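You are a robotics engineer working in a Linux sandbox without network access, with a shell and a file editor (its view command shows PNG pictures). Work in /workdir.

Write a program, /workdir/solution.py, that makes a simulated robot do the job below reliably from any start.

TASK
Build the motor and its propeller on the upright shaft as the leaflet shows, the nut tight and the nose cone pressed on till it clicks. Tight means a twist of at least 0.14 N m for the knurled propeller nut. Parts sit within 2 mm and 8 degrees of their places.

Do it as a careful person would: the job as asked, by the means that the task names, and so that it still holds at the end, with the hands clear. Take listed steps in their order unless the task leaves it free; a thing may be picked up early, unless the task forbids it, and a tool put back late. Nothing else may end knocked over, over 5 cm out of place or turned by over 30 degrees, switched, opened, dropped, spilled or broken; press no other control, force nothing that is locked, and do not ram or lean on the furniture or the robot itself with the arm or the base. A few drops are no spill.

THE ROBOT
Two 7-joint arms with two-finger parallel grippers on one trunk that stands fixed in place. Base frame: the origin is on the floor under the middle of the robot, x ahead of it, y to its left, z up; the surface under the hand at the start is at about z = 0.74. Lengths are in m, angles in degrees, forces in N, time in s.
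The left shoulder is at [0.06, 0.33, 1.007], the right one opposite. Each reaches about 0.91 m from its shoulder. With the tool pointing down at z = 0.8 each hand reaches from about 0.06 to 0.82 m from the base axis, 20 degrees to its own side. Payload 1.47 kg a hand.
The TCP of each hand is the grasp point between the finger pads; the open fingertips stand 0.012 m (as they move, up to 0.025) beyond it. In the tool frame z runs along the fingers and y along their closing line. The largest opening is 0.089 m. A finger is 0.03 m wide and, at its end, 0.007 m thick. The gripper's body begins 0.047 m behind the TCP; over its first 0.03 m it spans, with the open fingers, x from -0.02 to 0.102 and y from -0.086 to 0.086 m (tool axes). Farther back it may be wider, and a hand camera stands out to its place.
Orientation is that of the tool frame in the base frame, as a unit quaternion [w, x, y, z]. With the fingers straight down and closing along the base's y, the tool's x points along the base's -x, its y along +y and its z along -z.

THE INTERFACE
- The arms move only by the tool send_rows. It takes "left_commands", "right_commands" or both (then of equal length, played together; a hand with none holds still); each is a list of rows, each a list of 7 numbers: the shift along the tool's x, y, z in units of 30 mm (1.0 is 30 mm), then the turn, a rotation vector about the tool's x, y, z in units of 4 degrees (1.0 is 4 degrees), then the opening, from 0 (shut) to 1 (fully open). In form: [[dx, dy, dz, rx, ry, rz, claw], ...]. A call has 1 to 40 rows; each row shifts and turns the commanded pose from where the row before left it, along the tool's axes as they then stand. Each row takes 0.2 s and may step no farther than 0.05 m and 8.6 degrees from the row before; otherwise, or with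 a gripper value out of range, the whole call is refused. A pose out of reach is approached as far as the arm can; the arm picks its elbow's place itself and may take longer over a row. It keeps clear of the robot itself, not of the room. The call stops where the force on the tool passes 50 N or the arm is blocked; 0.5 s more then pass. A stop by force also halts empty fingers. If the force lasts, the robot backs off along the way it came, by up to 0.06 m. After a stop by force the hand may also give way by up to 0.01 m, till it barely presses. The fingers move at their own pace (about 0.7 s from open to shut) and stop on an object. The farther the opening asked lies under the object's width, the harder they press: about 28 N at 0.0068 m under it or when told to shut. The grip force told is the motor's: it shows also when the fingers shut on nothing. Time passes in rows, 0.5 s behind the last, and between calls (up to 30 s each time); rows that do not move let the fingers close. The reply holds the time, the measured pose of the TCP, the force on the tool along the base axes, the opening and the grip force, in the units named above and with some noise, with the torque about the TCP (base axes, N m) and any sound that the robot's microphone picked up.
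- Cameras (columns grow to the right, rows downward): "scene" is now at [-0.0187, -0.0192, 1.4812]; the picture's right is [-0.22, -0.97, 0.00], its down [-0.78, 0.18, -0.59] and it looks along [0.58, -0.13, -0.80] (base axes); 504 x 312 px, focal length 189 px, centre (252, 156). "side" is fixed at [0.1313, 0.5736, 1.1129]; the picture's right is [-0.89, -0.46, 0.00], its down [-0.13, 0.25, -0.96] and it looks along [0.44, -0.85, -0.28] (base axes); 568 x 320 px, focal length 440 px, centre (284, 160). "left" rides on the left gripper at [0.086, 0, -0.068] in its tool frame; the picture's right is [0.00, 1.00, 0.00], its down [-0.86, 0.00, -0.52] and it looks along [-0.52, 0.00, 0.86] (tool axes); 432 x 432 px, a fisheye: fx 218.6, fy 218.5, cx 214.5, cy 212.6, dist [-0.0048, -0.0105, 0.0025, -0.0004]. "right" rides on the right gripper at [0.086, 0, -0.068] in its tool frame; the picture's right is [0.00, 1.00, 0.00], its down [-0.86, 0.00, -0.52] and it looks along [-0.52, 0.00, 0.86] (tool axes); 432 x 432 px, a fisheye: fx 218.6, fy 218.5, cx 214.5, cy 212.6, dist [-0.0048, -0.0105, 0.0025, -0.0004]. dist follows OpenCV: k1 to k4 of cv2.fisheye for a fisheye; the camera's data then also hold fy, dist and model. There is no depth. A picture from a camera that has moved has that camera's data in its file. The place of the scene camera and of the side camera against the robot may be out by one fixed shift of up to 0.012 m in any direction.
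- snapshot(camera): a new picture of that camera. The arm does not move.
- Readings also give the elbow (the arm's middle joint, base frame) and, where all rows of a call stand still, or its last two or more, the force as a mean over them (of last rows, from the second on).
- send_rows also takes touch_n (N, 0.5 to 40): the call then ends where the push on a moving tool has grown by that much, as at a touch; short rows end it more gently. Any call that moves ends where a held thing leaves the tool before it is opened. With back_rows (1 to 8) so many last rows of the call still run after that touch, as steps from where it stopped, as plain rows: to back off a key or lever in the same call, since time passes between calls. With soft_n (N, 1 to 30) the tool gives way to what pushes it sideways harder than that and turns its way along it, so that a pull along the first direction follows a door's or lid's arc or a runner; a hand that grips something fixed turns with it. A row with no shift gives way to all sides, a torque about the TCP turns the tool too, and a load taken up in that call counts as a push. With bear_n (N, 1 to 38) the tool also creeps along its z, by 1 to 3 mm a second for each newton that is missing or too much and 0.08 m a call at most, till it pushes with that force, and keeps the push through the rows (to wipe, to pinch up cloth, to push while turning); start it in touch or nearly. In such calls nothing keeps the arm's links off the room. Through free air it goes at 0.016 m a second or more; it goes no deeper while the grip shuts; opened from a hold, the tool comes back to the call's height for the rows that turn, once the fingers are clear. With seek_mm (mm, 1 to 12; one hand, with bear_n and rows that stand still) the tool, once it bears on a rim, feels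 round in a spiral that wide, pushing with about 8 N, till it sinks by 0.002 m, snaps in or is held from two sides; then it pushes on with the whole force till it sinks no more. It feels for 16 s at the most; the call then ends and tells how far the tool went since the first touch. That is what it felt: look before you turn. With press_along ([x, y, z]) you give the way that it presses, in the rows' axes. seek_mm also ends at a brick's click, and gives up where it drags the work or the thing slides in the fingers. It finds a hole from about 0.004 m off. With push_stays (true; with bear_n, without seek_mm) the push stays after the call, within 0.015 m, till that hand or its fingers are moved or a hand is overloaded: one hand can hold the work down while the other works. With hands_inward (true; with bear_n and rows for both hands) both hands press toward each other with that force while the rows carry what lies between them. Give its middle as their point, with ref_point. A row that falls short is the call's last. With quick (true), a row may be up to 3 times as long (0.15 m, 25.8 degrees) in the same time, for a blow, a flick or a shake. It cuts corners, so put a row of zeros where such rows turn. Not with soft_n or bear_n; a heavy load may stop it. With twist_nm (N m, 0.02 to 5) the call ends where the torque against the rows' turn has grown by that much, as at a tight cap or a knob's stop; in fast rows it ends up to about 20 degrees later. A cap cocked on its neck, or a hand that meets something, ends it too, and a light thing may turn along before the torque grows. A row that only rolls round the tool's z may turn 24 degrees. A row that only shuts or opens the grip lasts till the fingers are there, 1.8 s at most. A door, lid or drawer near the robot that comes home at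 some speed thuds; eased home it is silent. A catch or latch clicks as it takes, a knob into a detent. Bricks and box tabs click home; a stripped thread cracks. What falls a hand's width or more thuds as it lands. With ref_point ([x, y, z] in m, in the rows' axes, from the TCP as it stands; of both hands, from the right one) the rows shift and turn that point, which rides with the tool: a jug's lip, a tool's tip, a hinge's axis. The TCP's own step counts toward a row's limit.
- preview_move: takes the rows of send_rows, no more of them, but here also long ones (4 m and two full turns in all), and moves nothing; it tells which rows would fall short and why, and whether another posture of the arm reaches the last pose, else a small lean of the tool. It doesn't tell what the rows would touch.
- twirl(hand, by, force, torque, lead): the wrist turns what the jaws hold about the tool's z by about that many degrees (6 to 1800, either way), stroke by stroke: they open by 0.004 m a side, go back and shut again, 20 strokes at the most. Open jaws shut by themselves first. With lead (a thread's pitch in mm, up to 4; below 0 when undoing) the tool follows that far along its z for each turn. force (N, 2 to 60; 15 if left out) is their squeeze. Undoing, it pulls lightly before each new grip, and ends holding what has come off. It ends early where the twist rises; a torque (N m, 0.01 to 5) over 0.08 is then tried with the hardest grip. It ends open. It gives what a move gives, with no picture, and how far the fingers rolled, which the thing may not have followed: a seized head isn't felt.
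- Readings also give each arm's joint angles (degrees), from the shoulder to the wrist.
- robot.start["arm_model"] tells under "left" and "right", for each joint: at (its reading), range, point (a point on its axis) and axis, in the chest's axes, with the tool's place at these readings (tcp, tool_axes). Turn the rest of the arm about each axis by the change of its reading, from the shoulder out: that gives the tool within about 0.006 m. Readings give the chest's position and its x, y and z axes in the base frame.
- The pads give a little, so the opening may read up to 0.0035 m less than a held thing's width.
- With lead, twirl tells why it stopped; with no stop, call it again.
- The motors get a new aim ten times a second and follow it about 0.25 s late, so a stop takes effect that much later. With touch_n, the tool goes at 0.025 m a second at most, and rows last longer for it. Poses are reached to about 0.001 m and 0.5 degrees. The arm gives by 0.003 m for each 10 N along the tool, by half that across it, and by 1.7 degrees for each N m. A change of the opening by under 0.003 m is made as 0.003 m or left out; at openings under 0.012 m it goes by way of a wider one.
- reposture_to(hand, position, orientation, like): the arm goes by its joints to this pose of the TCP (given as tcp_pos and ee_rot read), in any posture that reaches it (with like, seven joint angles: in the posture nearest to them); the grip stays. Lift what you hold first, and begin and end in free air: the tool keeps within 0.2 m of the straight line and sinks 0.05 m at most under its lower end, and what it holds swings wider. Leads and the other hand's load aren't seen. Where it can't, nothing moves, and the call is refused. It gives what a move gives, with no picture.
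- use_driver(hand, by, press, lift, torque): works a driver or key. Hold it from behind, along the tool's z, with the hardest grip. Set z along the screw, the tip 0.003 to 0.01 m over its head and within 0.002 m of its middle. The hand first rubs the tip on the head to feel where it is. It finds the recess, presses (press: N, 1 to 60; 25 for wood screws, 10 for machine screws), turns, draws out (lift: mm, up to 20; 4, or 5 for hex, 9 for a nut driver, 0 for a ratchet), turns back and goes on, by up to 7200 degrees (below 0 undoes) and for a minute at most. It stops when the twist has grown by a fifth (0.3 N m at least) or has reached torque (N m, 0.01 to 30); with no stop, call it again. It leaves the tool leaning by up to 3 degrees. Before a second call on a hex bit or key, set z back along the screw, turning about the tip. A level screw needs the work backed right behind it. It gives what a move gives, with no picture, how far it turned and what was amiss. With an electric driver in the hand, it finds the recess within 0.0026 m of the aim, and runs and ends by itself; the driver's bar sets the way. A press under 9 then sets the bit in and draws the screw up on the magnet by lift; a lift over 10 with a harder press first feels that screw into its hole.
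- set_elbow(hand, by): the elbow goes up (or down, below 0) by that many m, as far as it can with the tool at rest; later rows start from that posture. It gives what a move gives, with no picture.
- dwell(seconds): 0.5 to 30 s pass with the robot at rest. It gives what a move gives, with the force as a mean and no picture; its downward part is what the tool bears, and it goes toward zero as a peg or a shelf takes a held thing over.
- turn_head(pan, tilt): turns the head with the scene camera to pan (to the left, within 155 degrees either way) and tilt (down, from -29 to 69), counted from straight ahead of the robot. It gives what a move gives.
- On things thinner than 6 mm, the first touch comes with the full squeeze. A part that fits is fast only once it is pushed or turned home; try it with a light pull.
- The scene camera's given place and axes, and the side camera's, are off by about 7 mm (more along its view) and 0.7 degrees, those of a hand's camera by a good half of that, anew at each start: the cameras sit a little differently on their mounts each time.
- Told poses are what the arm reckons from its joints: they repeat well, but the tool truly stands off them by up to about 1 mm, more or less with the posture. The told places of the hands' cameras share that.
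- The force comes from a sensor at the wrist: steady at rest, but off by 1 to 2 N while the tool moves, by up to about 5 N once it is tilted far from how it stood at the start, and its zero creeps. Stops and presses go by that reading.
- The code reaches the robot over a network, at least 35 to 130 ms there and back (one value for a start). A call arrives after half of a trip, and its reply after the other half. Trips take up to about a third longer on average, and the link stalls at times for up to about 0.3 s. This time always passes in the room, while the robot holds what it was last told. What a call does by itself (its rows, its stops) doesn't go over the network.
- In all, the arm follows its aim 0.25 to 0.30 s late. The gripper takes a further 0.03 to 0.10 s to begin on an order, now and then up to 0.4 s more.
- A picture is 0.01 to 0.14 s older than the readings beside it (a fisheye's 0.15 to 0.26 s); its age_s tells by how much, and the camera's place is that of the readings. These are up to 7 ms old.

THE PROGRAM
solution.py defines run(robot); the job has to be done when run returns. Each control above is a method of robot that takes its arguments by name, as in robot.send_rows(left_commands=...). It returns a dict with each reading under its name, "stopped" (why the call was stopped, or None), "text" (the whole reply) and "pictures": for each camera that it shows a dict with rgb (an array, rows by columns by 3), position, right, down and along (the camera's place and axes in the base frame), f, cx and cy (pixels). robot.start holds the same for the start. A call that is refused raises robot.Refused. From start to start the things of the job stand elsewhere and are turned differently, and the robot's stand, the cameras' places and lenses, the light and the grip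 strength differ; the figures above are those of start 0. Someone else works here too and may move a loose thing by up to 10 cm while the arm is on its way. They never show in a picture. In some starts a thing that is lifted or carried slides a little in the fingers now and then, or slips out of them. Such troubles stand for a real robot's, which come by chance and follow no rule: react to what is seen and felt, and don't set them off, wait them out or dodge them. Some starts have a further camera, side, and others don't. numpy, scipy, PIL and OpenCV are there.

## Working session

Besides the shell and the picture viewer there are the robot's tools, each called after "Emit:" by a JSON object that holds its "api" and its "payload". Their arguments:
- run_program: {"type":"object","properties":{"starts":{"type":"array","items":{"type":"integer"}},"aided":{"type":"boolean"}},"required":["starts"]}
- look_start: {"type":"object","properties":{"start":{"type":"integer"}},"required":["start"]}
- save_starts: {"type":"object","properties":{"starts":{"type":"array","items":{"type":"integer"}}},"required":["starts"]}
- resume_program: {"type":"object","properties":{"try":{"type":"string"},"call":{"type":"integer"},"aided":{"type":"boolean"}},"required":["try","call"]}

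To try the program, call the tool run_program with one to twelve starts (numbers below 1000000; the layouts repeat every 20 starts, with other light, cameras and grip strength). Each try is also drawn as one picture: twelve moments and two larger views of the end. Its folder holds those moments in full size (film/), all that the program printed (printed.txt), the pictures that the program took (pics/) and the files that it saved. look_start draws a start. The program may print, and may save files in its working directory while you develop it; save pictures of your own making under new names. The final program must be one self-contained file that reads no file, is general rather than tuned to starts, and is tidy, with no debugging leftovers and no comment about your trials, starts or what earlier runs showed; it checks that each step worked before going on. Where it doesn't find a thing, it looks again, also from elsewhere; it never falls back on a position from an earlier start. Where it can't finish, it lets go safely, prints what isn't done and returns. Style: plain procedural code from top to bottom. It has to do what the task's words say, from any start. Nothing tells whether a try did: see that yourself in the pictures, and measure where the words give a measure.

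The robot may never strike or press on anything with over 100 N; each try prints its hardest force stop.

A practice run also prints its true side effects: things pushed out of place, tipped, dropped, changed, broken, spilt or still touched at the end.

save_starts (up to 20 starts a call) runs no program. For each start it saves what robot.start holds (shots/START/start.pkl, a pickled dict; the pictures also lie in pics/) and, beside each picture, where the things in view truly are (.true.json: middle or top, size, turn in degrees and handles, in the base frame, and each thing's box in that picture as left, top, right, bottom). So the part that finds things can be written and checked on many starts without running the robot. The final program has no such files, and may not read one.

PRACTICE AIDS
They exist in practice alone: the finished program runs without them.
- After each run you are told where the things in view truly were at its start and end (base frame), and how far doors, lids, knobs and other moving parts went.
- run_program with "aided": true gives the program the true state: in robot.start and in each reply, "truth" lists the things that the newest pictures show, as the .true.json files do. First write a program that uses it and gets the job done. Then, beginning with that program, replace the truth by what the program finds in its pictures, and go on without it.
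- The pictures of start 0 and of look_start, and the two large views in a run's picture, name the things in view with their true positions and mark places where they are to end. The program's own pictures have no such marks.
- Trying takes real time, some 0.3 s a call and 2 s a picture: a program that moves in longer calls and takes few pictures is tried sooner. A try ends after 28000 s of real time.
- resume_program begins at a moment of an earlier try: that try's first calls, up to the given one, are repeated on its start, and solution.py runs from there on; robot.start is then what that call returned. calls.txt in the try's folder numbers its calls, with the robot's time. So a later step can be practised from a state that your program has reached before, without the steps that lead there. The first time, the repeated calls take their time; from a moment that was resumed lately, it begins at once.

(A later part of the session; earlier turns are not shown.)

```bash
cd /workdir; cut -c1-210 runs/010_start12/log.txt | head -150
```

```text
1   3.8 [ 414.9 -359.1 1033.5] y-180 t0 F [0.1, 0.3, -0.5] w88.8 J [-55, -33, 40, 128, 21, 79, 156]  
2 survey reposture_to 9.7 [ 499.8 -280.5  999.4] y90 t25 F [-0.3, 0.3, -0.6] w88.8 J [-16, -6, 10, 120, 28, 70, -106]  
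3 survey snapshot
4 survey  13.4 [ 395.2 -560.8  930. ] y70 t25 F [-0.4, 0.0, -0.2] w88.8 J [-33, -1, -13, 126, 23, 69, -127]  
5 survey snapshot
6 survey  16.2 [ 464.6 -460.8  841.6] y70 t25 F [0.0, 0.3, -0.1] w88.8 J [-24, 6, -5, 134, 34, 50, -123]  
7 survey snapshot
8 survey  19.5 [ 464.  -390.7  841.7] y90 t-0 F [-0.2, 0.3, -0.1] w88.8 J [-15, 0, 7, 140, 0, 40, -99]  
9 survey snapshot
10 survey  26.9 [ 464.3 -390.3  841.1] y-90 t-0 F [-0.1, 0.2, -0.4] w88.8 J [-26, 0, 17, 140, 0, 40, 81]  
11 survey snapshot
12 survey  31.6 [ 434.2 -390.7  929.2] y-0 t0 F [0.1, 0.0, -0.3] w88.8 J [-15, -15, 6, 139, 2, 56, -10]  
13 survey snapshot
14 survey  36.2 [303.8 -70.6 928.9] y90 t25 F [0.1, 0.3, -0.4] w88.8 J [34, -30, 4, 157, 33, 42, -75]  
15 survey snapshot
16 survey  38.9 [464.1 -50.5 928.9] y70 t25 F [-0.4, -0.1, -0.4] w88.8 J [28, -4, 3, 135, 30, 33, -62]  
17 survey snapshot
18 survey  41.7 [ 433.8 -201.3  905.8] y90 t25 F [0.0, 0.2, -0.4] w88.8 J [20, -12, -12, 143, 30, 49, -102]  
19 survey snapshot
  * confirm True 0.56 lower bearing [514.3 -70.3 764. ] tilt 0 hd 0 T[515 -70 764]/0 cpu 0.0
  * confirm True 0.55 upper bearing [514.3 -10.1 764. ] tilt 0 hd 0 T[515 -10 764]/0 cpu 0.0
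  * confirm True 0.60 spacer [514.   48.9 763. ] tilt 0 hd 0 T[515  50 763]/0 cpu 0.0
  * confirm True 0.85 drive hub [ 514.3 -329.9  766. ] tilt 0 hd 0 T[ 515 -330  766]/0 cpu 0.0
  * confirm True 0.78 backplate [ 434.  -354.9  763. ] tilt 0 hd 0 T[ 435 -355  763]/0 cpu 0.0
  * confirm True 0.58 propeller [ 356.4 -381.7  767. ] tilt 0 hd 0 T[ 355 -380  767]/0 cpu 0.0
  * confirm True 0.75 washer [ 514.3 -390.   762.5] tilt 0 hd 0 T[ 515 -390  762]/0 cpu 0.0
  * confirm True 0.83 nut [ 514.5 -450.   768. ] tilt 0 hd 0 T[ 515 -450  768]/0 cpu 0.0
  * spot_part bell [450.1  -1.1 763.3] tilt 0 hd 0 T[451   0 764]/0 share 0.89 cpu 0.5
  * spot_part stator [366.1 -62.6 756.6] tilt 0 hd 0 T[367 -62 759]/0 share 0.55 cpu 2.5
  * confirm True 0.78 backplate [ 433.8 -354.8  763. ] tilt 0 hd 0 T[ 435 -355  763]/0 cpu 0.0
  * spot_part nose cone [ 397.6 -437.   766.1] tilt 0 hd 0 T[ 399 -437  766]/0 share 0.77 cpu 0.6
  * confirm True 0.84 nut [ 514.5 -450.   768. ] tilt 0 hd 0 T[ 515 -450  768]/0 cpu 0.0
  * spot_part cross mount [322.8 102.2 762.6] tilt 0 hd 0 T[324 103 763]/0 share 0.81 cpu 1.3
  * confirm True 0.85 drive hub [ 514.3 -329.8  766. ] tilt 0 hd 0 T[ 515 -330  766]/0 cpu 0.0
  * confirm True 0.55 propeller [ 356.7 -381.2  767. ] tilt 0 hd 0 T[ 355 -380  767]/0 cpu 0.0
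  * confirm True 0.75 washer [ 514.3 -390.   762.5] tilt 0 hd 0 T[ 515 -390  762]/0 cpu 0.0
  * confirm True 0.56 lower bearing [514.3 -70.3 764. ] tilt 0 hd 0 T[515 -70 764]/0 cpu 0.0
  * confirm True 0.55 upper bearing [514.3 -10.6 764. ] tilt 0 hd 0 T[515 -10 764]/0 cpu 0.0
  * confirm True 0.60 spacer [514.   48.9 763. ] tilt 0 hd 0 T[515  50 763]/0 cpu 0.0
  * survey [ 3.4 -2.3 -3.6 -0.2  0.3 -0.3] shaft [ 439.1 -200.2    0. ] 0.07 leaflet (array([ 611.2, -155.1,  740. ]), np.float64(-3.9340579507819307)) cpu 8.8
== lower bearing
  * plan_pick cost 1.4 yaw 92 tilt 25 open 32 held [ 0.8  0.  23.4] gr False end  cpu 0.3
21 pick  53.0 [514.7 -80.2 929.1] y92 t25 F [-0.5, -0.2, -0.5] w88.8 J [26, 7, -5, 119, 32, 50, -92] T[515 -70 764]/0 
22 pick  54.6 [514.8 -80.8 809.2] y92 t25 F [-0.2, 0.2, -0.2] w32.1 J [24, 19, -2, 123, 43, 36, -105] T[515 -70 764]/0 
23 pick snapshot
  * confirm True 0.64 lower bearing [514.4 -70.7 764. ] tilt 0 hd 0 T[515 -70 764]/0 cpu 0.0
24 pick touc 57.0 [515.  -81.9 781.9] y92 t25 F [-0.4, 0.2, -0.4] w32.1 J [23, 23, 0, 123, 46, 34, -108] T[515 -70 764]/0 
25 pick  58.4 [515.  -81.9 782. ] y92 t25 F [-0.4, 0.2, -0.6] w15.9 J [23, 23, 0, 123, 46, 34, -108] T[515 -70 764]/2 
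26 pick  59.9 [514.9 -81.7 797.2] y92 t25 F [-0.2, 0.1, -0.7] w15.9 J [23, 21, -1, 123, 44, 35, -107] T[515 -70 779]/2 
27 thread  62.9 [ 439.  -211.4  899.1] y90 t25 F [-0.2, 0.1, -0.3] w15.9 J [17, -10, -10, 142, 31, 49, -105] T[ 440 -200  881]/2 
28 held_foot snapshot
  * held_foot [  0.1  -0.1 878.1] cpu 0.0
29 thread  63.9 [ 439.4 -211.3  897.2] y90 t25 F [-0.2, 0.1, -0.7] w15.9 J [17, -10, -10, 142, 31, 49, -105] T[ 440 -200  879]/2 
30 thread touc 69.6 [ 439.2 -211.2  806.3] y90 t25 F [-0.1, -0.9, -0.2] w15.9 J [18, 4, -9, 144, 45, 37, -119] T[ 440 -200  789]/2 stopped in row 26: TOUCH
31 thread  71.0 [ 439.2 -211.   806.4] y90 t25 F [-0.1, 0.2, -0.3] w27.9 J [18, 4, -9, 144, 45, 37, -119] T[ 440 -200  778]/0 
32 feel_top  72.1 [ 439.6 -201.6  830.4] y90 t35 F [0.0, 0.4, -0.3] w27.9 J [15, 2, -11, 144, 54, 46, -128] T[ 440 -200  778]/0 
33 feel_top  73.5 [ 439.7 -201.7  830.4] y90 t35 F [-0.1, 0.2, -0.5] w8.1 J [15, 2, -11, 144, 54, 46, -128] T[ 440 -200  778]/0 
34 feel_top touc 76.7 [ 440.  -201.6  809.8] y90 t35 F [-0.1, 0.3, 0.2] w8.1 J [15, 6, -10, 143, 57, 44, -132] T[ 440 -200  778]/0 stopped in row 13: TOUCH
  * feel_top -0.1 cpu 0.0
35 seat  77.5 [ 439.1 -201.2  818.3] y90 t35 F [-0.9, 0.3, -0.2] w8.1 J [15, 4, -10, 143, 56, 45, -130] T[ 440 -200  778]/0 
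36 seat  79.0 [ 439.1 -201.4  928.1] y90 t35 F [-0.3, 0.1, -0.6] w27.9 J [13, -11, -11, 140, 41, 56, -112] T[ 440 -200  778]/0 
  * seat True cpu 0.0
  * build_in done cpu 0.4
== cross mount
37 search  82.0 [330.3  23.4 929.1] y119 t25 F [-0.4, 0.1, -0.1] w88.8 J [31, -6, 12, 133, 33, 51, -97] T[324 103 763]/0 
38 search snapshot
39 search  84.6 [400.7 -61.1 928.9] y119 t25 F [0.0, 0.1, -0.1] w88.8 J [23, -4, 4, 130, 30, 58, -109] T[324 103 763]/0 
40 search snapshot
41 search  87.3 [426.1 101.3 928.8] y119 t25 F [-0.3, 0.1, -0.2] w88.8 J [32, 17, 11, 106, 26, 54, -92] T[324 103 763]/0 
42 search snapshot
  * spot_part cross mount [323.2 102.  763.5] tilt 0 hd 0 T[324 103 763]/0 share 0.84 cpu 1.1
  * plan_pick cost 0.9 yaw 111 tilt 25 open 38.6 held [-5.9  0.  37.9] gr False end  cpu 0.3
44 pick  91.4 [327.6  91.9 928.7] y111 t25 F [-0.2, 0.0, -0.3] w88.8 J [36, 1, 15, 127, 32, 44, -83] T[324 103 763]/0 
45 pick  93.1 [327.5  92.2 820.1] y111 t25 F [-0.1, 0.2, -0.3] w38.7 J [36, 14, 17, 131, 39, 27, -93] T[324 103 763]/0 
46 pick snapshot
  * confirm True 0.90 cross mount [323.5 102.2 763.5] tilt 0 hd 0 T[324 103 763]/0 cpu 0.0
47 pick touc 95.6 [327.4  92.3 785.7] y111 t25 F [-0.1, 0.1, -0.3] w38.7 J [35, 19, 19, 131, 42, 23, -97] T[324 103 763]/0 
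48 pick  97.1 [327.4  92.3 786. ] y111 t25 F [-0.2, -0.4, 0.0] w22.8 J [35, 19, 19, 131, 42, 23, -97] T[324 103 763]/0 
49 pick  98.5 [327.1  92.3 801. ] y111 t25 F [-0.4, -0.1, -0.8] w22.8 J [35, 17, 18, 131, 41, 25, -95] T[324 103 778]/0 
50 thread  102.4 [ 439.  -210.9  914.3] y90 t25 F [0.0, -0.1, -0.7] w22.8 J [17, -12, -11, 141, 30, 51, -102] T[ 440 -200  891]/0 
51 held_foot snapshot
  * held_foot [ -0.4   0.2 877.8] cpu 0.0
52 thread  103.5 [ 439.2 -211.1  912.1] y90 t25 F [-0.6, 0.3, -0.9] w22.8 J [17, -11, -11, 141, 30, 51, -103] T[ 440 -200  889]/0 
53 thread touc 109.5 [ 439.2 -212.   817.2] y90 t25 F [-0.3, 0.1, -0.8] w22.8 J [19, 2, -10, 145, 43, 38, -117] T[ 440 -201  794]/1 stopped in row 26: TOUCH
54 thread  110.9 [ 439.1 -213.   817.2] y90 t25 F [-0.3, 0.1, -0.4] w33.9 J [19, 2, -10, 145, 43, 38, -118] T[ 440 -199  791]/0 
55 feel_top  112.1 [ 439.1 -202.7  847.6] y90 t35 F [-0.3, 0.0, -0.4] w33.9 J [16, -1, -12, 144, 51, 47, -125] T[ 440 -199  791]/0 
56 feel_top  113.5 [ 439.4 -202.7  847.5] y90 t35 F [-0.3, 0.0, -0.3] w9.9 J [16, -1, -12, 144, 51, 47, -125] T[ 440 -199  791]/0 
57 feel_top touc 116.3 [ 439.7 -202.8  833.8] y90 t35 F [-0.8, 0.0, 1.7] w9.9 J [16, 2, -12, 144, 53, 46, -128] T[ 440 -199  791]/0 stopped in row 10: TOUCH
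  * feel_top -0.2 cpu 0.0
58 seat  117.1 [ 439.1 -202.7  841.6] y90 t35 F [-0.1, -0.2, -0.1] w9.9 J [16, 0, -12, 143, 52, 47, -126] T[ 440 -199  791]/0 
59 seat  118.3 [ 439.2 -202.9  929.4] y90 t35 F [-0.5, 0.3, -0.1] w33.9 J [14, -11, -12, 140, 40, 56, -112] T[ 440 -199  791]/0 
  * seat True cpu 0.0
  * build_in done cpu 1.6
== stator
60 search  121.0 [ 329.7 -113.6  928.4] y101 t25 F [-0.1, -0.1, -0.4] w88.8 J [22, -27, 4, 152, 33, 53, -96] T[367 -62 759]/0 
61 search snapshot
62 search  123.7 [ 391.1 -241.3  928.8] y101 t25 F [-0.2, -0.2, -0.3] w88.8 J [13, -19, -11, 144, 24, 61, -112] T[367 -62 759]/0 
63 search snapshot
64 search  126.5 [464.4 -93.9 929.2] y101 t25 F [-0.2, 0.1, -0.3] w88.8 J [22, 0, -1, 127, 31, 53, -99] T[367 -62 759]/0 
65 search snapshot
  * spot_part stator [366.2 -62.5 757.6] tilt 0 hd 0 T[367 -62 759]/0 share 0.37 cpu 1.0
  * plan_pick cost 1.2 yaw 99 tilt 25 open 58 held [-3.8 -0.  32.3] gr False end  cpu 0.3
67 pick  130.3 [367.7 -73.  928.6] y99 t25 F [-0.1, -0.1, -0.6] w88.8 J [26, -16, 4, 144, 34, 48, -91] T[367 -62 759]/0 
68 pick  132.0 [366.9 -73.2 808.7] y99 t25 F [-0.4, 0.2, -0.2] w57.9 J [30, 1, 4, 148, 51, 29, -110] T[367 -62 759]/0 
69 pick snapshot
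  * confirm True 0.44 stator [366.4 -62.9 757.6] tilt 0 hd 0 T[367 -62 759]/0 cpu 0.0
70 pick touc 134.6 [367.9 -72.9 778.6] y99 t25 F [-0.3, 0.1, -0.1] w57.9 J [29, 7, 5, 147, 58, 26, -117] T[367 -62 759]/0 
71 pick  136.2 [368.  -72.9 778.9] y99 t25 F [0.0, 0.0, -0.1] w41.1 J [30, 7, 5, 147, 57, 26, -116] T[367 -62 759]/0 
72 pick  137.6 [367.9 -73.  793.5] y99 t25 F [-0.5, -0.2, -1.5] w41.1 J [30, 4, 5, 148, 54, 28, -113] T[367 -62 774]/0 
73 thread  140.9 [ 439.1 -210.4  908.9] y90 t25 F [-0.4, -0.1, -1.2] w41.1 J [16, -11, -9, 142, 30, 50, -103] T[ 440 -200  889]/0 
74 held_foot snapshot
  * held_foot [ -0.2   0.3 877.6] cpu 0.0
75 thread  142.0 [ 439.2 -211.4  907.1] y90 t25 F [-0.3, 0.0, -1.7] w41.1 J [16, -11, -10, 142, 30, 50, -103] T[ 440 -201  888]/0 
76 thread touc 147.7 [ 439.5 -210.5  811. ] y90 t25 F [-0.1, -0.2, -1.3] w41.1 J [18, 3, -9, 145, 44, 37, -118] T[ 440 -200  791]/0 
77 thread  149.1 [ 439.6 -210.5  811. ] y90 t25 F [-0.2, 0.0, -0.3] w54.0 J [18, 3, -9, 145, 44, 37, -119] T[ 440 -200  791]/0 
78 feel_top  150.1 [ 439.  -201.4  840.6] y90 t35 F [-0.3, 0.0, -0.4] w54.0 J [15, 0, -11, 144, 52, 47, -126] T[ 440 -200  791]/0 
79 feel_top  151.6 [ 439.1 -201.6  840.4] y90 t35 F [-0.3, 0.0, -0.4] w30.0 J [15, 0, -11, 144, 52, 47, -127] T[ 440 -200  791]/0 
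80 feel_top touc 153.7 [ 438.5 -202.1  829.4] y90 t35 F [-0.5, 0.0, 0.2] w30.0 J [15, 2, -10, 144, 54, 46, -129] T[ 441 -200  791]/0 stopped in row 8: TOUCH
  * feel_top -0.7 cpu 0.0
81 seat  154.5 [ 438.6 -202.   837.3] y90 t35 F [-0.2, -0.2, -0.4] w30.0 J [15, 1, -10, 144, 53, 46, -127] T[ 441 -200  791]/0 
82 seat  156.0 [ 439.2 -202.7  929.2] y90 t35 F [0.1, 0.0, -0.8] w54.0 J [13, -11, -11, 140, 41, 57, -112] T[ 441 -200  791]/0 
  * seat True cpu 0.0
  * build_in done cpu 1.4
== upper bearing
  * plan_pick cost 1.7 yaw 106 tilt 25 open 32 held [ 0.4 -0.  24.3] gr False end  cpu 0.3
84 pick  159.2 [517.9 -20.3 928.3] y106 t25 F [-0.7, -0.1, -0.2] w88.8 J [24, 15, 1, 108, 30, 56, -97] T[515 -10 764]/0 
85 pick  160.8 [517.3 -21.1 808.5] y106 t25 F [-0.1, 0.1, -0.3] w31.5 J [23, 26, 4, 113, 35, 42, -105] T[515 -10 764]/0 
86 pick snapshot
  * confirm True 0.62 upper bearing [514.6 -10.6 764. ] tilt 0 hd 0 T[515 -10 764]/0 cpu 0.0
87 pick touc 163.0 [517.8 -21.4 783.3] y106 t25 F [-0.3, 0.1, 0.0] w31.5 J [24, 29, 3, 112, 37, 40, -108] T[515 -10 764]/0 
88 pick  164.4 [517.8 -21.2 783.4] y106 t25 F [-0.3, 0.3, 0.2] w15.3 J [24, 29, 3, 112, 37, 40, -108] T[516 -11 764]/1 
89 pick  165.9 [517.3 -20.8 798.4] y106 t25 F [0.1, 0.1, -0.5] w15.3 J [24, 27, 3, 113, 37, 41, -108] T[515 -11 779]/1 
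90 thread  169.1 [ 438.5 -210.8  900.7] y90 t25 F [-0.5, 0.1, -0.3] w15.3 J [14, -10, -7, 142, 31, 49, -104] T[ 439 -201  881]/0 
91 held_foot snapshot
  * held_foot [ -0.4  -0.7 878.2] cpu 0.0
92 thread  170.3 [ 439.4 -210.2  898.5] y90 t25 F [0.0, 0.1, -0.2] w15.3 J [14, -10, -7, 142, 32, 49, -105] T[ 440 -200  879]/1 
93 thread touc 174.8 [ 439.3 -210.1  830.5] y90 t25 F [-0.3, -0.6, 0.6] w15.3 J [15, 0, -7, 145, 41, 39, -114] T[ 440 -200  811]/1 stopped in row 20: TOUCH
94 thread  176.2 [ 439.4 -210.1  830.5] y90 t25 F [0.0, -0.3, 0.1] w27.9 J [15, 0, -7, 145, 41, 39, -114] T[ 440 -200  804]/0 
95 feel_top  177.3 [ 439.  -201.7  851.8] y90 t35 F [-0.5, -0.1, -0.5] w27.9 J [13, -1, -9, 144, 51, 48, -125] T[ 440 -200  804]/0 
96 feel_top  178.7 [ 439.2 -201.9  852.4] y90 t35 F [-0.3, 0.0, -0.4] w8.4 J [13, -2, -9, 144, 50, 48, -124] T[ 440 -200  804]/0 
97 feel_top touc 181.6 [ 439.6 -202.4  835.6] y90 t35 F [-0.5, -0.3, 0.7] w8.4 J [13, 2, -9, 143, 53, 47, -127] T[ 440 -200  804]/0 stopped in row 11: TOUCH
  * feel_top -0.3 cpu 0.0
98 seat  182.5 [ 438.8 -202.2  843.5] y90 t35 F [-0.4, 0.1, -0.4] w8.4 J [13, 0, -9, 144, 52, 47, -126] T[ 440 -200  804]/0 
99 seat  183.7 [ 438.7 -202.2  928.5] y90 t35 F [-0.3, -0.1, -0.4] w28.5 J [11, -11, -9, 141, 41, 56, -113] T[ 440 -200  804]/0 
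  * seat True cpu 0.0
  * build_in done cpu 0.4
== spacer
  * plan_pick cost 2.2 yaw 107 tilt 25 open 28 held [ 0.8  0.  23.2] gr False end  cpu 0.3
101 pick  187.1 [517.4  39.3 929.1] y106 t25 F [-0.3, -0.2, -0.1] w88.8 J [26, 20, 5, 101, 28, 55, -90] T[515  50 763]/0 
102 pick  188.7 [517.3  38.4 806.9] y106 t25 F [-0.1, -0.1, 0.1] w27.9 J [25, 31, 8, 106, 31, 40, -98] T[515  50 763]/0 
```

```bash
cd /workdir && grep -E '^\s+[*!]|^==' runs/010_start10/log.txt | cut -c1-200 | head -70
```

```text
  * confirm True 0.63 lower bearing [665.6 -69.9 764. ] tilt 0 hd 0 T[665 -70 764]/0 cpu 0.0
  * confirm True 0.59 upper bearing [665.1 -10.1 764. ] tilt 0 hd 0 T[665 -10 764]/0 cpu 0.0
  * confirm True 0.62 spacer [665.4  49.2 763. ] tilt 0 hd 0 T[665  50 763]/0 cpu 0.0
  * confirm True 0.86 drive hub [ 664.7 -330.   766. ] tilt 0 hd 0 T[ 665 -330  766]/0 cpu 0.0
  * confirm True 0.90 backplate [ 584.4 -355.   763. ] tilt 0 hd 0 T[ 585 -355  763]/0 cpu 0.0
  * confirm True 0.30 propeller [ 507.8 -380.2  767. ] tilt 0 hd 0 T[ 505 -380  767]/0 cpu 0.0
  * confirm True 0.76 washer [ 664.7 -390.3  762.5] tilt 0 hd 0 T[ 665 -390  762]/0 cpu 0.0
  * confirm True 0.84 nut [ 664.4 -450.3  768. ] tilt 0 hd 0 T[ 665 -450  768]/0 cpu 0.0
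  * spot_part bell [469.2 -46.5 763.1] tilt 0 hd 0 T[469 -46 764]/0 share 0.88 cpu 1.1
  * spot_part stator none share -0.34 cpu 2.2
  * confirm True 0.91 backplate [ 584.1 -354.9  763. ] tilt 0 hd 0 T[ 585 -355  763]/0 cpu 0.0
  * spot_part nose cone [ 709.6 -426.1  765.1] tilt 0 hd 0 T[ 710 -426  766]/0 share 0.75 cpu 0.8
  * confirm True 0.84 nut [ 664.5 -450.3  768. ] tilt 0 hd 0 T[ 665 -450  768]/0 cpu 0.0
  * spot_part cross mount [527.5  52.8 763.7] tilt 0 hd 0 T[527  53 763]/0 share 0.83 cpu 0.7
  * confirm True 0.86 drive hub [ 664.8 -330.   766. ] tilt 0 hd 0 T[ 665 -330  766]/0 cpu 0.0
  * confirm True 0.32 propeller [ 508.  -380.9  767. ] tilt 0 hd 0 T[ 505 -380  767]/0 cpu 0.0
  * confirm True 0.78 washer [ 664.8 -390.2  762.5] tilt 0 hd 0 T[ 665 -390  762]/0 cpu 0.0
  * confirm True 0.63 lower bearing [665.7 -70.1 764. ] tilt 0 hd 0 T[665 -70 764]/0 cpu 0.0
  * confirm True 0.59 upper bearing [665.2 -10.1 764. ] tilt 0 hd 0 T[665 -10 764]/0 cpu 0.0
  * confirm True 0.63 spacer [665.1  49.3 763. ] tilt 0 hd 0 T[665  50 763]/0 cpu 0.0
  * survey [ 3.1 -1.   2.3  0.1  0.2 -0.2] shaft [ 589.8 -200.3    0. ] -0.07 leaflet (array([ 794. , -150.3,  740. ]), np.float64(9.929018738577069)) cpu 8.6
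== lower bearing
  * plan_pick cost 1.5 yaw 94 tilt 25 open 32 held [ 0.8 -0.  23.4] gr False end  cpu 0.3
  * confirm True 0.61 lower bearing [664.5 -70.8 764. ] tilt 0 hd 0 T[665 -70 764]/0 cpu 0.0
  * held_foot [ -1.    0.1 877.5] cpu 0.0
  * feel_top -0.6 cpu 0.0
  * seat True cpu 0.0
  * build_in done cpu 0.4
== cross mount
  * spot_part cross mount [527.   52.8 763.3] tilt 0 hd 0 T[527  53 763]/0 share 0.86 cpu 0.6
  * plan_pick cost 1.1 yaw 76 tilt 25 open 38.6 held [-5.9  0.  37.9] gr False end  cpu 0.3
  * confirm True 0.89 cross mount [526.6  52.6 763.3] tilt 0 hd 0 T[527  53 763]/0 cpu 0.0
  * held_foot [ -1.2   0.5 878.2] cpu 0.0
  * feel_top -0.6 cpu 0.0
  * seat True cpu 0.0
  * build_in done cpu 1.1
== stator
  * confirm True 0.91 bell [468.7 -46.1 763.1] tilt 0 hd 0 T[469 -46 764]/0 cpu 0.0
  * confirm True 0.85 backplate [ 584.3 -354.8  763. ] tilt 0 hd 0 T[ 585 -355  763]/0 cpu 0.0
  * confirm True 0.69 nose cone [ 710.5 -425.9  765.1] tilt 0 hd 0 T[ 710 -426  766]/0 cpu 0.0
  * confirm True 0.58 nut [ 664.7 -450.   768. ] tilt 0 hd 0 T[ 665 -450  768]/0 cpu 0.0
  * confirm True 0.77 drive hub [ 664.7 -330.3  766. ] tilt 0 hd 0 T[ 665 -330  766]/0 cpu 0.0
  * confirm True 0.77 propeller [ 505.1 -379.5  767. ] tilt 0 hd 0 T[ 505 -380  767]/0 cpu 0.0
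  * confirm True 0.80 washer [ 664.5 -389.9  762.5] tilt 0 hd 0 T[ 665 -390  762]/0 cpu 0.0
  * confirm True 0.57 upper bearing [665.6 -10.2 764. ] tilt 0 hd 0 T[665 -10 764]/0 cpu 0.0
  * confirm True 0.49 spacer [664.5  49.3 763. ] tilt 0 hd 0 T[665  50 763]/0 cpu 0.0
  * spot_part stator none share -0.05 cpu 0.6
  * confirm True 0.88 bell [468.8 -46.1 763.1] tilt 0 hd 0 T[469 -46 764]/0 cpu 0.0
  * confirm True 0.83 backplate [ 585.6 -355.7  763. ] tilt 0 hd 0 T[ 585 -355  763]/0 cpu 0.0
  * confirm True 0.62 nose cone [ 709.6 -426.8  765.1] tilt 0 hd 0 T[ 710 -426  766]/0 cpu 0.0
  * confirm True 0.77 nut [ 665.5 -450.1  768. ] tilt 0 hd 0 T[ 665 -450  768]/0 cpu 0.0
  * confirm True 0.64 drive hub [ 666.3 -330.7  766. ] tilt 0 hd 0 T[ 665 -330  766]/0 cpu 0.0
  * confirm True 0.62 propeller [ 504.7 -380.1  767. ] tilt 0 hd 0 T[ 505 -380  767]/0 cpu 0.0
  * confirm True 0.73 washer [ 666.3 -389.6  762.5] tilt 0 hd 0  cpu 0.0
  * confirm True 0.59 upper bearing [665.3 -10.3 764. ] tilt 0 hd 0 T[665 -10 764]/0 cpu 0.0
  * confirm True 0.33 spacer [664.8  48.9 763. ] tilt 0 hd 0 T[665  50 763]/0 cpu 0.0
  * spot_part stator [ 459.1 -159.   754.1] tilt 0 hd 0 T[ 459 -159  759]/0 share 0.52 cpu 1.8
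  * spot_part stator none share -0.48 cpu 0.9
  ! TROUBLE search the stator was not found
  * confirm True 0.91 bell [468.8 -46.3 763.1] tilt 0 hd 0 T[469 -46 764]/0 cpu 0.0
  * confirm True 0.87 backplate [ 584.3 -354.9  763. ] tilt 0 hd 0 T[ 585 -355  763]/0 cpu 0.0
  * confirm True 0.75 nose cone [ 709.6 -426.8  765.1] tilt 0 hd 0 T[ 710 -426  766]/0 cpu 0.0
  * confirm True 0.45 nut [ 664.9 -450.   768. ] tilt 0 hd 0 T[ 665 -450  768]/0 cpu 0.0
  * confirm True 0.79 drive hub [ 664.9 -330.   766. ] tilt 0 hd 0 T[ 665 -330  766]/0 cpu 0.0
  * confirm True 0.75 propeller [ 505.3 -379.2  767. ] tilt 0 hd 0 T[ 505 -380  767]/0 cpu 0.0
  * confirm True 0.80 washer [ 664.7 -389.9  762.5] tilt 0 hd 0 T[ 665 -390  762]/0 cpu 0.0
  * confirm True 0.57 upper bearing [665.5 -10.3 764. ] tilt 0 hd 0 T[665 -10 764]/0 cpu 0.0
  * confirm True 0.53 spacer [665.1  49.3 763. ] tilt 0 hd 0 T[665  50 763]/0 cpu 0.0
  * spot_part stator none share 0.22 cpu 0.7
  * confirm True 0.88 bell [468.6 -45.9 763.1] tilt 0 hd 0 T[469 -46 764]/0 cpu 0.0
```

```bash
cd /workdir && sed -n '/== nut/,$p' runs/010_start12/log.txt | cut -c1-420 | sed 's/J \[[^]]*\]//' | grep -v 'snapshot' | head -90; grep -c TROUBLE runs/010_start12/log.txt
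```

```text
== nut
  * plan_pick cost 0.8 yaw 47 tilt 25 open 41 held [-0.8  0.  27. ] gr False end  cpu 0.2
216 pick  364.7 [ 508.4 -458.1  928.8] y48 t25 F [-0.6, 0.1, 0.0] w88.8  T[ 515 -450  768]/0 
217 pick  366.4 [ 507.  -457.7  816.1] y48 t25 F [-0.6, 0.0, 0.5] w40.8  T[ 515 -450  768]/0 
  * confirm True 0.89 nut [ 514.3 -449.8  768. ] tilt 0 hd 0 T[ 515 -450  768]/0 cpu 0.0
219 pick touc 368.9 [ 507.7 -457.7  786.1] y47 t25 F [-0.8, 0.1, -0.1] w40.8  T[ 515 -450  768]/0 
220 pick  370.6 [ 507.6 -457.6  785.9] y47 t25 F [-0.9, 0.3, -0.1] w24.9  T[ 515 -450  768]/1 
221 pick  372.0 [ 507.4 -457.3  801.2] y47 t25 F [-0.4, 0.1, 0.0] w24.9  T[ 515 -450  784]/1 
222 thread  375.5 [ 438.8 -210.9  902.5] y90 t25 F [-0.5, 0.2, -0.4] w24.9  T[ 439 -201  885]/1 
  * held_foot [ -0.6  -0.4 877.6] cpu 0.0
224 thread  376.6 [ 439.5 -210.   900.3] y90 t25 F [-0.3, 0.2, -0.2] w24.9  T[ 440 -200  883]/1 
225 thread touc 378.9 [ 439.5 -210.4  876.8] y90 t25 F [-0.5, -0.2, 0.6] w24.9  T[ 440 -200  859]/0 stopped in row 7: TOUCH
226 thread  380.4 [ 439.4 -210.4  876.8] y90 t25 F [-0.3, -0.1, 0.0] w36.9  T[ 440 -200  859]/0 
227 feel_top  381.4 [ 439.3 -202.4  904.1] y90 t35 F [-0.7, 0.0, -0.4] w36.9  T[ 440 -200  859]/0 
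228 feel_top  382.8 [ 439.8 -202.3  904.5] y90 t35 F [-0.6, 0.2, -0.1] w12.9  T[ 440 -200  859]/0 
229 feel_top touc 384.7 [ 439.4 -202.1  895. ] y90 t35 F [-0.9, 0.2, 0.6] w12.9  T[ 440 -200  859]/0 stopped in row 7: TOUCH
  * feel_top -0.1 cpu 0.0
230 seat  385.6 [ 438.9 -202.2  902.8] y90 t35 F [-0.5, 0.1, 0.1] w12.9  T[ 440 -200  859]/0 
231 seat  386.4 [ 438.8 -202.3  928.5] y90 t35 F [-0.5, 0.0, -0.1] w36.9  T[ 440 -200  859]/0 
  * seat True cpu 0.0
232 tighten  389.2 [ 439.4 -200.   901.6] y90 t0 F [-0.5, -0.1, 0.0] w39.9  T[ 440 -200  859]/0 
233 tighten touc 390.9 [ 439.5 -200.4  879.2] y90 t-0 F [-0.4, 0.0, 0.1] w39.9  T[ 440 -200  859]/0 
234 tighten twirl 453.5 [ 439.5 -199.9  877. ] y-140 t0 F [-0.4, 0.1, 0.2] w38.1  T[ 440 -200  856]/0 fingers rolled: 1130.0 | strokes: 7
235 tighten twirl 513.5 [ 440.  -199.9  874.5] y-141 t1 F [-0.3, 0.0, 0.2] w38.1  T[ 440 -200  853]/0 fingers rolled: 900.0 | strokes: 6
236 tighten twirl 537.9 [ 440.  -200.7  874.5] y-67 t0 F [-0.4, 0.0, 0.3] w37.5  T[ 440 -200  853]/0 fingers rolled: 140.0 | strokes: 3 | stopped: the twist at the wrist rose to the torque asked for
237 tighten  539.3 [ 440.4 -200.4  974.9] y-67 t0 F [0.0, 0.0, 0.4] w40.5  T[ 440 -200  853]/0 
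238 tighten reposture_to 543.8 [ 440.2 -200.6  974.8] y90 t25 F [-0.2, -0.1, 0.4] w40.5  T[ 440 -200  853]/0 
239 feel_top  545.3 [ 439.3 -202.2  903.9] y90 t35 F [-0.3, 0.0, 0.1] w40.5  T[ 440 -200  853]/0 
240 feel_top  546.9 [ 439.2 -202.2  904. ] y90 t35 F [-0.5, -0.1, 0.1] w12.3  T[ 440 -200  853]/0 
241 feel_top touc 549.5 [ 439.4 -202.7  889. ] y90 t35 F [-0.7, -0.1, 0.8] w12.3  T[ 440 -200  853]/0 stopped in row 10: TOUCH
  * feel_top -0.1 cpu 0.0
242 seat  550.3 [ 439.1 -202.5  897.2] y90 t35 F [-0.4, 0.0, 0.3] w12.3  T[ 440 -200  853]/0 
243 seat  551.3 [ 439.1 -202.8  928.7] y90 t35 F [-0.7, 0.1, 0.0] w37.5  T[ 440 -200  853]/0 
  * seat True cpu 0.0
  * tighten True cpu 0.2
244 build_in  554.2 [ 439.  -199.2  901.4] y90 t0 F [-0.5, 0.3, 0.3] w40.5  T[ 440 -200  853]/0 
245 build_in touc 556.0 [ 438.8 -199.4  873.3] y90 t0 F [-0.3, -0.1, 0.3] w40.5  T[ 440 -200  853]/0 
TORQUE 0.2
246 build_in twirl 569.0 [ 440.  -199.3  873.6] y65 t0 F [-0.5, 0.2, 0.1] w37.5  T[ 440 -200  853]/0 fingers rolled: 21.0 | strokes: 2 | stopped: the twist at the wrist rose to the torque asked for
[{'name': 'knurled propeller nut', 'centre': [0.44, -0.2, 0.853], 'size': [0.025, 0.025, 0.014], 'yaw': -47.0, 'tilt': 0, 'foot_top_z': [0.846, 0.86]}]
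TORQUE 0.25
247 build_in twirl 580.4 [ 440.2 -198.9  873.7] y64 t0 F [-0.4, 0.1, 0.6] w35.7  T[ 440 -200  853]/0 fingers rolled: 1.0 | strokes: 2 | stopped: the twist at the wrist rose to the torque asked for
[{'name': 'knurled propeller nut', 'centre': [0.44, -0.2, 0.853], 'size': [0.025, 0.025, 0.014], 'yaw': -47.0, 'tilt': 0, 'foot_top_z': [0.846, 0.86]}]
TORQUE 0.3
248 build_in twirl 591.8 [ 440.5 -198.6  873.7] y63 t0 F [-0.2, 0.4, 0.7] w35.7  T[ 440 -200  853]/0 fingers rolled: 1.0 | strokes: 2 | stopped: the twist at the wrist rose to the torque asked for
[{'name': 'knurled propeller nut', 'centre': [0.44, -0.2, 0.853], 'size': [0.025, 0.025, 0.014], 'yaw': -47.0, 'tilt': 0, 'foot_top_z': [0.846, 0.86]}]
TORQUE 0.4
249 build_in twirl 600.4 [ 440.7 -202.1  873.5] y-57 t-0 F [-0.2, 0.5, 0.2] w35.7  T[ 440 -200  853]/0 fingers rolled: 120.0 | strokes: 2
[{'name': 'knurled propeller nut', 'centre': [0.44, -0.2, 0.853], 'size': [0.025, 0.025, 0.014], 'yaw': -47.0, 'tilt': 0, 'foot_top_z': [0.846, 0.86]}]
TORQUE 0.6
250 build_in twirl 609.3 [ 437.  -200.6  873.4] y-177 t-0 F [-0.3, 0.1, 0.3] w36.9  T[ 440 -200  853]/0 fingers rolled: 120.0 | strokes: 2
[{'name': 'knurled propeller nut', 'centre': [0.44, -0.2, 0.853], 'size': [0.025, 0.025, 0.014], 'yaw': -47.0, 'tilt': 0, 'foot_top_z': [0.846, 0.86]}]
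TORQUE 1.0
251 build_in twirl 624.8 [ 438.2 -200.7  873.7] y-177 t-0 F [-0.4, 0.4, 0.3] w38.1  T[ 440 -200  853]/0 fingers rolled: 120.0 | strokes: 2
[{'name': 'knurled propeller nut', 'centre': [0.44, -0.2, 0.853], 'size': [0.025, 0.025, 0.014], 'yaw': -47.0, 'tilt': 0, 'foot_top_z': [0.846, 0.86]}]
252 build_in  626.2 [ 437.7 -200.8  973.6] y-177 t-0 F [-0.3, 0.3, 0.2] w40.8  T[ 440 -200  853]/0 
253 build_in reposture_to 632.4 [ 438.2 -200.8  973.5] y90 t25 F [-0.5, 0.2, 0.2] w40.8  T[ 440 -200  853]/0 
  * build_in done cpu 0.6
== nose cone
254 search  636.0 [ 329.  -375.9  929.5] y42 t25 F [-0.5, 0.4, 0.2] w88.8  T[ 399 -437  766]/0 
256 search  638.9 [ 329.5 -551.2  929.9] y43 t25 F [-0.3, 0.3, 0.3] w88.8  T[ 399 -437  766]/0 
258 search  641.4 [ 421.2 -537.3  929.1] y43 t25 F [-0.6, 0.2, 0.3] w88.8  T[ 399 -437  766]/0 
  * spot_part nose cone [ 398.2 -436.7  765.8] tilt 0 hd 0 T[ 399 -437  766]/0 share 0.68 cpu 0.3
  * plan_pick cost 2.2 yaw 50 tilt 25 open 43 held [-12.1   0.   27.5] gr True end  cpu 0.3
261 pick  644.7 [ 398.  -437.5  929.3] y50 t25 F [-0.5, 0.4, 0.5] w88.8  T[ 399 -437  766]/0 
262 pick  646.4 [ 397.7 -437.   825. ] y50 t25 F [-0.1, 0.4, 0.2] w43.2  T[ 399 -437  766]/0 
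  * confirm True 0.77 nose cone [ 398.4 -436.8  765.8] tilt 0 hd 0 T[ 399 -437  766]/0 cpu 0.0
264 pick touc 649.7 [ 398.6 -437.3  777.5] y50 t25 F [-0.3, 0.2, 0.6] w43.2  T[ 399 -437  766]/0 
265 pick  651.4 [ 398.3 -437.3  778. ] y50 t25 F [-0.5, 0.7, 1.8] w26.7  T[ 399 -437  766]/0 
266 pick  652.8 [ 398.1 -437.5  792.8] y50 t25 F [-0.7, 0.0, 0.2] w26.7  T[ 399 -437  782]/1 
267 thread  656.5 [ 439.7 -200.3  907.5] y90 t25 F [-0.3, 0.3, 0.2] w26.7  T[ 440 -199  896]/1 
  * held_foot [  0.6   1.3 878.3] cpu 0.0
269 thread  657.6 [ 439.7 -201.6  905.3] y90 t25 F [-0.4, 0.5, 0.2] w26.7  T[ 440 -201  894]/1 
270 thread touc 659.1 [ 439.1 -201.1  897.4] y90 t25 F [-0.5, 0.2, -0.1] w26.7  T[ 440 -200  886]/0 stopped in row 4: TOUCH
  * held_foot [  0.   -0.  868.2] cpu 0.0
272 thread  660.3 [ 439.5 -201.4  901. ] y90 t25 F [-0.6, 0.1, -0.1] w26.7  T[ 440 -200  890]/1 
273 thread touc 661.8 [ 439.5 -201.2  891. ] y90 t25 F [-0.1, 0.7, 0.7] w26.7  T[ 440 -200  880]/0 stopped in row 3: TOUCH
274 thread  663.3 [ 439.5 -201.2  891. ] y90 t25 F [-0.5, 0.3, 0.0] w38.7  T[ 440 -200  880]/0 
275 press_cone  664.3 [ 438.2 -201.9  928.5] y90 t25 F [-0.6, 0.0, -0.1] w38.7  T[ 440 -200  880]/0 
276 press_cone  666.9 [ 439.7 -200.3  936.7] y90 t-0 F [-0.2, 0.1, 0.2] w0.0  T[ 440 -200  880]/0 
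277 press_cone touc 669.6 [ 440.1 -200.3  920.4] y90 t0 F [-0.5, -0.2, 0.9] w0.0  T[ 440 -200  880]/0 stopped in row 10: TOUCH
278 press_cone bear 673.3 [ 441.9 -198.7  918.8] y90 t0 F [-5.9, -0.5, 23.6] w0.0  T[ 442 -199  878]/5 heard: snap
279 press_cone  674.3 [ 439.5 -200.7  967. ] y90 t-0 F [-0.4, -0.2, 0.1] w0.0  T[ 440 -200  878]/0 
  * press_cone True cpu 0.0
  * build_in done cpu 0.8
FINAL [('bearing', [440, -200, 778], 0), ('s mount', [441, -199, 791], 0), (' stator', [441, -199, 791], 0), ('bearing', [440, -200, 804], 0), ('or bell', [440, -200, 801], 0), ('ive hub', [440, -200, 820], 0), ('ckplate', [440, -200, 827], 0), ('opeller', [440, -200, 835], 0), (' washer', [440, -200, 843], 0), ('ler nut', [440, -200, 853], 0), ('se cone', [440, -200, 878], 0)]
0
```

```bash
cd /workdir && cat t1.py p1.py | head -120; ls runs/010_start10 | head -40
```

```text
import sys,pickle,time,glob,os
exec(open('src/a_model.py').read()+open('src/b_vision.py').read())
from p1 import load,save,grid
np.set_printoptions(suppress=True,linewidth=200,precision=2)
TN=dict(bearing='ball bearing',mount='cross mount',stator='copper stator',spacer='brass spacer',bell='motor bell',hub='blue drive hub',backplate='spinner backplate',propeller='black propeller',washer='white washer',nut='knurled propeller nut',cone='green nose cone')
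def V(job,f):
    d=load(f);v=make_view(job,d['pictures']['right'],np.array(d['right_tcp_pos'])*1000,Rotation.from_quat(d['right_ee_rot'],scalar_first=True).as_matrix(),d['right_width']*1000)
    v.truth=d.get('truth');v.d=d;return v
def tr(v,n): return [t for t in v.truth if t['name']==n]
def setup(run,names):
    job=SimpleNamespace(mount=np.zeros(6),grey=np.full(3,100.),parts=list_parts())
    v=V(job,run+'/over.pkl');ok=find_board(job,v);job.first=(job.shaft.copy(),job.board_yaw,ok)
    job.grey=np.median(sample(v,v.rgb,(job.shaft+ring(45,DISC_Z,90))[None])[0],0)
    views=[V(job,f'{run}/{n}.pkl') for n in names]
    job.ok=calibrate(job,views)
    return job
def overlay(v,part,at,rot,size=200):
    c=at+rot[:,2]*part.height/2;w=cut_window(v,part,c)
    half=max(np.abs(p).max() for _,p in part.shape)+20;st=np.linspace(-half,half,size)
    im=np.clip(255*(np.maximum(sample(v,v.rgb,c+lattice(st,st,[0])[:,:,0].swapaxes(0,1)@w.axes.T,cv2.INTER_CUBIC),0)/255)**.8,0,255).astype(np.uint8)
    L=cv2.resize(draw(w,part,at,rot).reshape(WINDOW,WINDOW),(size,size),interpolation=cv2.INTER_NEAREST_EXACT);L[L==1]=0
    e=(L!=np.roll(L,1,0))|(L!=np.roll(L,1,1));im[e]=im[e]//2+np.array([0,127,127],np.uint8)
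    return im
if __name__=='__main__':
    K=load('caltrue.pkl');J={}
    for run in sorted(glob.glob('runs/00[78]_*')):
        s=int(run.split('start')[1]);t0=time.time()
        job=setup(run,['over','cal1','cal2','cal6','cal7']+(['b10A','b10C','hub0A','hub0C'] if '008' in run else ['sur0','sur1','sur2']))
        v=V(job,run+'/cal7.pkl');st=np.array(tr(v,'motor stand')[0]['centre'])*[1000,1000,0]
        o=V(job,run+'/over.pkl');t1=time.time()
        job.leaflet=find_leaflet(job,o,v);lf=tr(o,'motor leaflet') or [t for t in load(f'{run}/cal1.pkl')['truth'] if 'leaflet' in t['name']]
        if lf: lf=lf[0];R=turn(z=lf['yaw']+90);le=((job.leaflet[0]-np.array(lf['centre'])*1000)@R)[:2]+[96.5,0],round(job.leaflet[1]-lf['yaw']-90,1)
        else: le=None
        print(run[5:],job.first[2],(job.first[0]-st)[:2],job.first[1],job.ok,job.mount-(K[s][:6] if s in K else 0),(job.shaft-st)[:2],round(job.board_yaw,2),(centre_stand(job,v)-st)[:2],le,round(t1-t0,1),round(time.time()-t1,1))
        J[run]=job
    pickle.dump(J,open('jobs.pkl','wb'))
import numpy as np, cv2, pickle, time
from scipy.spatial.transform import Rotation as Rot
from scipy.optimize import least_squares, minimize
np.set_printoptions(suppress=True,linewidth=200,precision=2)
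UP=np.array([0,0,1.])
def load(p): return pickle.load(open(p,'rb'))
def save(n,im): cv2.imwrite('/workdir/v/'+n+'.png',np.ascontiguousarray(im[...,::-1]) if im.ndim==3 else im)
def grid(ims,n):
    ims=list(ims)
    while len(ims)%n: ims.append(np.zeros_like(ims[0]))
    return np.vstack([np.hstack(ims[i:i+n]) for i in range(0,len(ims),n)])
def unit(v): return v/np.linalg.norm(v,axis=-1,keepdims=True)
def mkview(d,cam='right'):
    c=d['pictures'][cam]
    return dict(rgb=c['rgb'].astype(np.float32),eye=np.array(c['position'])*1000,axes=np.array([c['right'],c['down'],c['along']]).T,lens=c,
      tcp=np.array(d['right_tcp_pos'])*1000,R=Rot.from_quat(d['right_ee_rot'],scalar_first=True).as_matrix(),w=d['right_width']*1000,truth=d.get('truth'))
def corrected(v,k):
    return dict(v,eye=v['eye']+v['axes']@k[:3],axes=v['axes']@Rot.from_rotvec(k[3:6],degrees=True).as_matrix())
def project(v,P):
    d=(P-v['eye'])@v['axes'];c=v['lens']
    r=np.hypot(d[...,0],d[...,1])+1e-9;t=np.arctan2(r,d[...,2]);k=c['dist'];t2=t*t
    s=t*(1+t2*(k[0]+t2*(k[1]+t2*(k[2]+t2*k[3]))))/r
    return d[...,:2]*s[...,None]*[c['f'],c['fy']]+[c['cx'],c['cy']]
def sample(v,P,key='rgb'):
    uv=project(v,P).astype(np.float32)
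    return cv2.remap(v[key],uv,None,cv2.INTER_CUBIC)
A=np.linspace(0,2*np.pi,72,endpoint=False);RING=np.c_[np.cos(A),np.sin(A),0*A]
OPP=np.array([[1/3,1/3,1/3],[1,-1,0],[.6,.6,-1.2]]).T
def rims(v,centre,radii,span):
    px=np.linalg.norm(centre-v['eye'])/v['lens']['f']
    pts=np.vstack([RING*r for r in radii]);n=np.vstack([RING]*len(radii));w=np.repeat(radii,len(RING))**.5;w=w/w.sum()
    def score(q,d):
        P=centre+np.c_[q[:,:2],0*q[:,0]][:,None]+pts*(1+q[:,2,None,None]/radii[0])
        g=np.linalg.norm((sample(v,P+n*d)-sample(v,P-n*d))@OPP,axis=-1)
        return np.log1p(g/10)@w
    q=np.zeros(3);step=px*.8
    a=np.arange(-span,span+1e-6,step);G=np.stack(np.meshgrid(a,a,[0]),-1).reshape(-1,3)
    q=G[score(G,px*1.2).argmax()]
    G=np.stack(np.meshgrid(*[np.arange(-2,3)]*3),-1).reshape(-1,3)
    for s in (.4,.4,.15,.05):
        sc=score(q+G*s*px,px*.7);q=q+G[sc.argmax()]*s*px
    return centre+[q[0],q[1],0],q[2],sc.max()
LM={'motor stand':(761,[66]),'spinner backplate':(765,[21,3.3]),'blue drive hub':(771,[10.7,3.3]),'white washer':(764,[9.5,3.3]),'knurled propeller nut':(775,[12.2,3.3]),'ball bearing':(767,[8,3.3])}
def calib(views,verbose=False):
    marks=[]
    for v in views:
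        for t in v['truth']:
            if t['name'] in LM:
                p=np.r_[np.array(t['centre'][:2])*1000,LM[t['name']][0]]
                if all(np.linalg.norm(p-m[0])>5 for m in marks): marks.append((p,LM[t['name']][1],t['name']))
    obs=[];M=np.array([m[0] for m in marks])
    for i,v in enumerate(views):
        for j,(p,r,n) in enumerate(marks):
            u=project(v,p)
            if np.hypot(*(u-214))>185 or u[1]>330 or unit(v['eye']-p)[2]<0.6: continue
            c,dr,sc=rims(v,p,r,9)
            obs.append((i,j,unit(c-v['eye'])@v['axes'],dr,sc))
    I=np.array([o[0] for o in obs]);J=np.array([o[1] for o in obs]);D=np.array([o[2] for o in obs])
    def res(x):
        vs=[corrected(v,x) for v in views];P=M+np.c_[x[6:].reshape(-1,2),np.zeros(len(M))]
        return np.r_[np.array([unit(P[j]-vs[i]['eye'])@vs[i]['axes']-d for i,j,d in zip(I,J,D)]).ravel()*218,x[:3]*.02,x[3:6]*.1]
    s=least_squares(res,np.zeros(6+2*len(M)),loss='soft_l1',f_scale=.3)
    s=least_squares(res,s.x,loss='cauchy',f_scale=.2)
    e=np.linalg.norm(s.fun[:-6].reshape(-1,3),axis=1)
    if verbose:
        for j,m in enumerate(marks): print('   ',m[2][:12],s.x[6+2*j:8+2*j],'res',e[J==j],'dr',np.array([o[3] for o in obs if o[1]==j]))
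    st=[j for j,m in enumerate(marks) if m[2]=='motor stand'][0]
    return s.x[:6],s.x[6:].reshape(-1,2),st,np.median(e)
if __name__=='__main__':
    out={}
    for s in (0,3,5,6,8,9,10,12,14,16,18,19):
        views=[mkview(load(f'runs/008_start{s}/{n}.pkl')) for n in ['over']+[f'cal{i}' for i in range(1,8)]]
        k,m,st,e=calib(views,s in(0,5));out[s]=k
        print(s,k,'mean off',np.median(m,0),'stand',m[st],'med res',round(e,2))
    pickle.dump(out,open('cal008.pkl','wb'))
def window(v,centre,half,n):
    z=unit(centre-v['eye']);x=unit(np.cross(v['axes'][:,1],z));y=np.cross(z,x)
    a=(np.arange(n)-(n-1)/2)*2*half/n
    return centre+a[None,:,None]*x+a[:,None,None]*y
def tr(v,name): return [t for t in v['truth'] if t['name']==name]
calls.txt
film
film.png
job.pkl
job_36.pkl
job_59.pkl
log.txt
p0003_x_survey.pkl
p0005_x_survey.pkl
p0007_x_survey.pkl
p0009_x_survey.pkl
p0011_x_survey.pkl
p0013_x_survey.pkl
p0015_x_survey.pkl
p0017_x_survey.pkl
p0019_x_survey.pkl
p0023_bearing_pick.pkl
p0028_bearing_held_foot.pkl
p0038_mount_search.pkl
p0040_mount_search.pkl
p0042_mount_search.pkl
p0046_mount_pick.pkl
p0051_mount_held_foot.pkl
p0061_stator_search.pkl
p0063_stator_search.pkl
p0065_stator_search.pkl
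p0067_stator_search.pkl
p0069_stator_search.pkl
p0071_stator_search.pkl
p0073_stator_search.pkl
p0075_stator_search.pkl
p0077_stator_search.pkl
p0079_stator_search.pkl
p0081_stator_search.pkl
p0083_stator_search.pkl
p0085_stator_search.pkl
p0087_stator_search.pkl
p0089_stator_search.pkl
p0092_stator_search.pkl
p0094_stator_search.pkl
```

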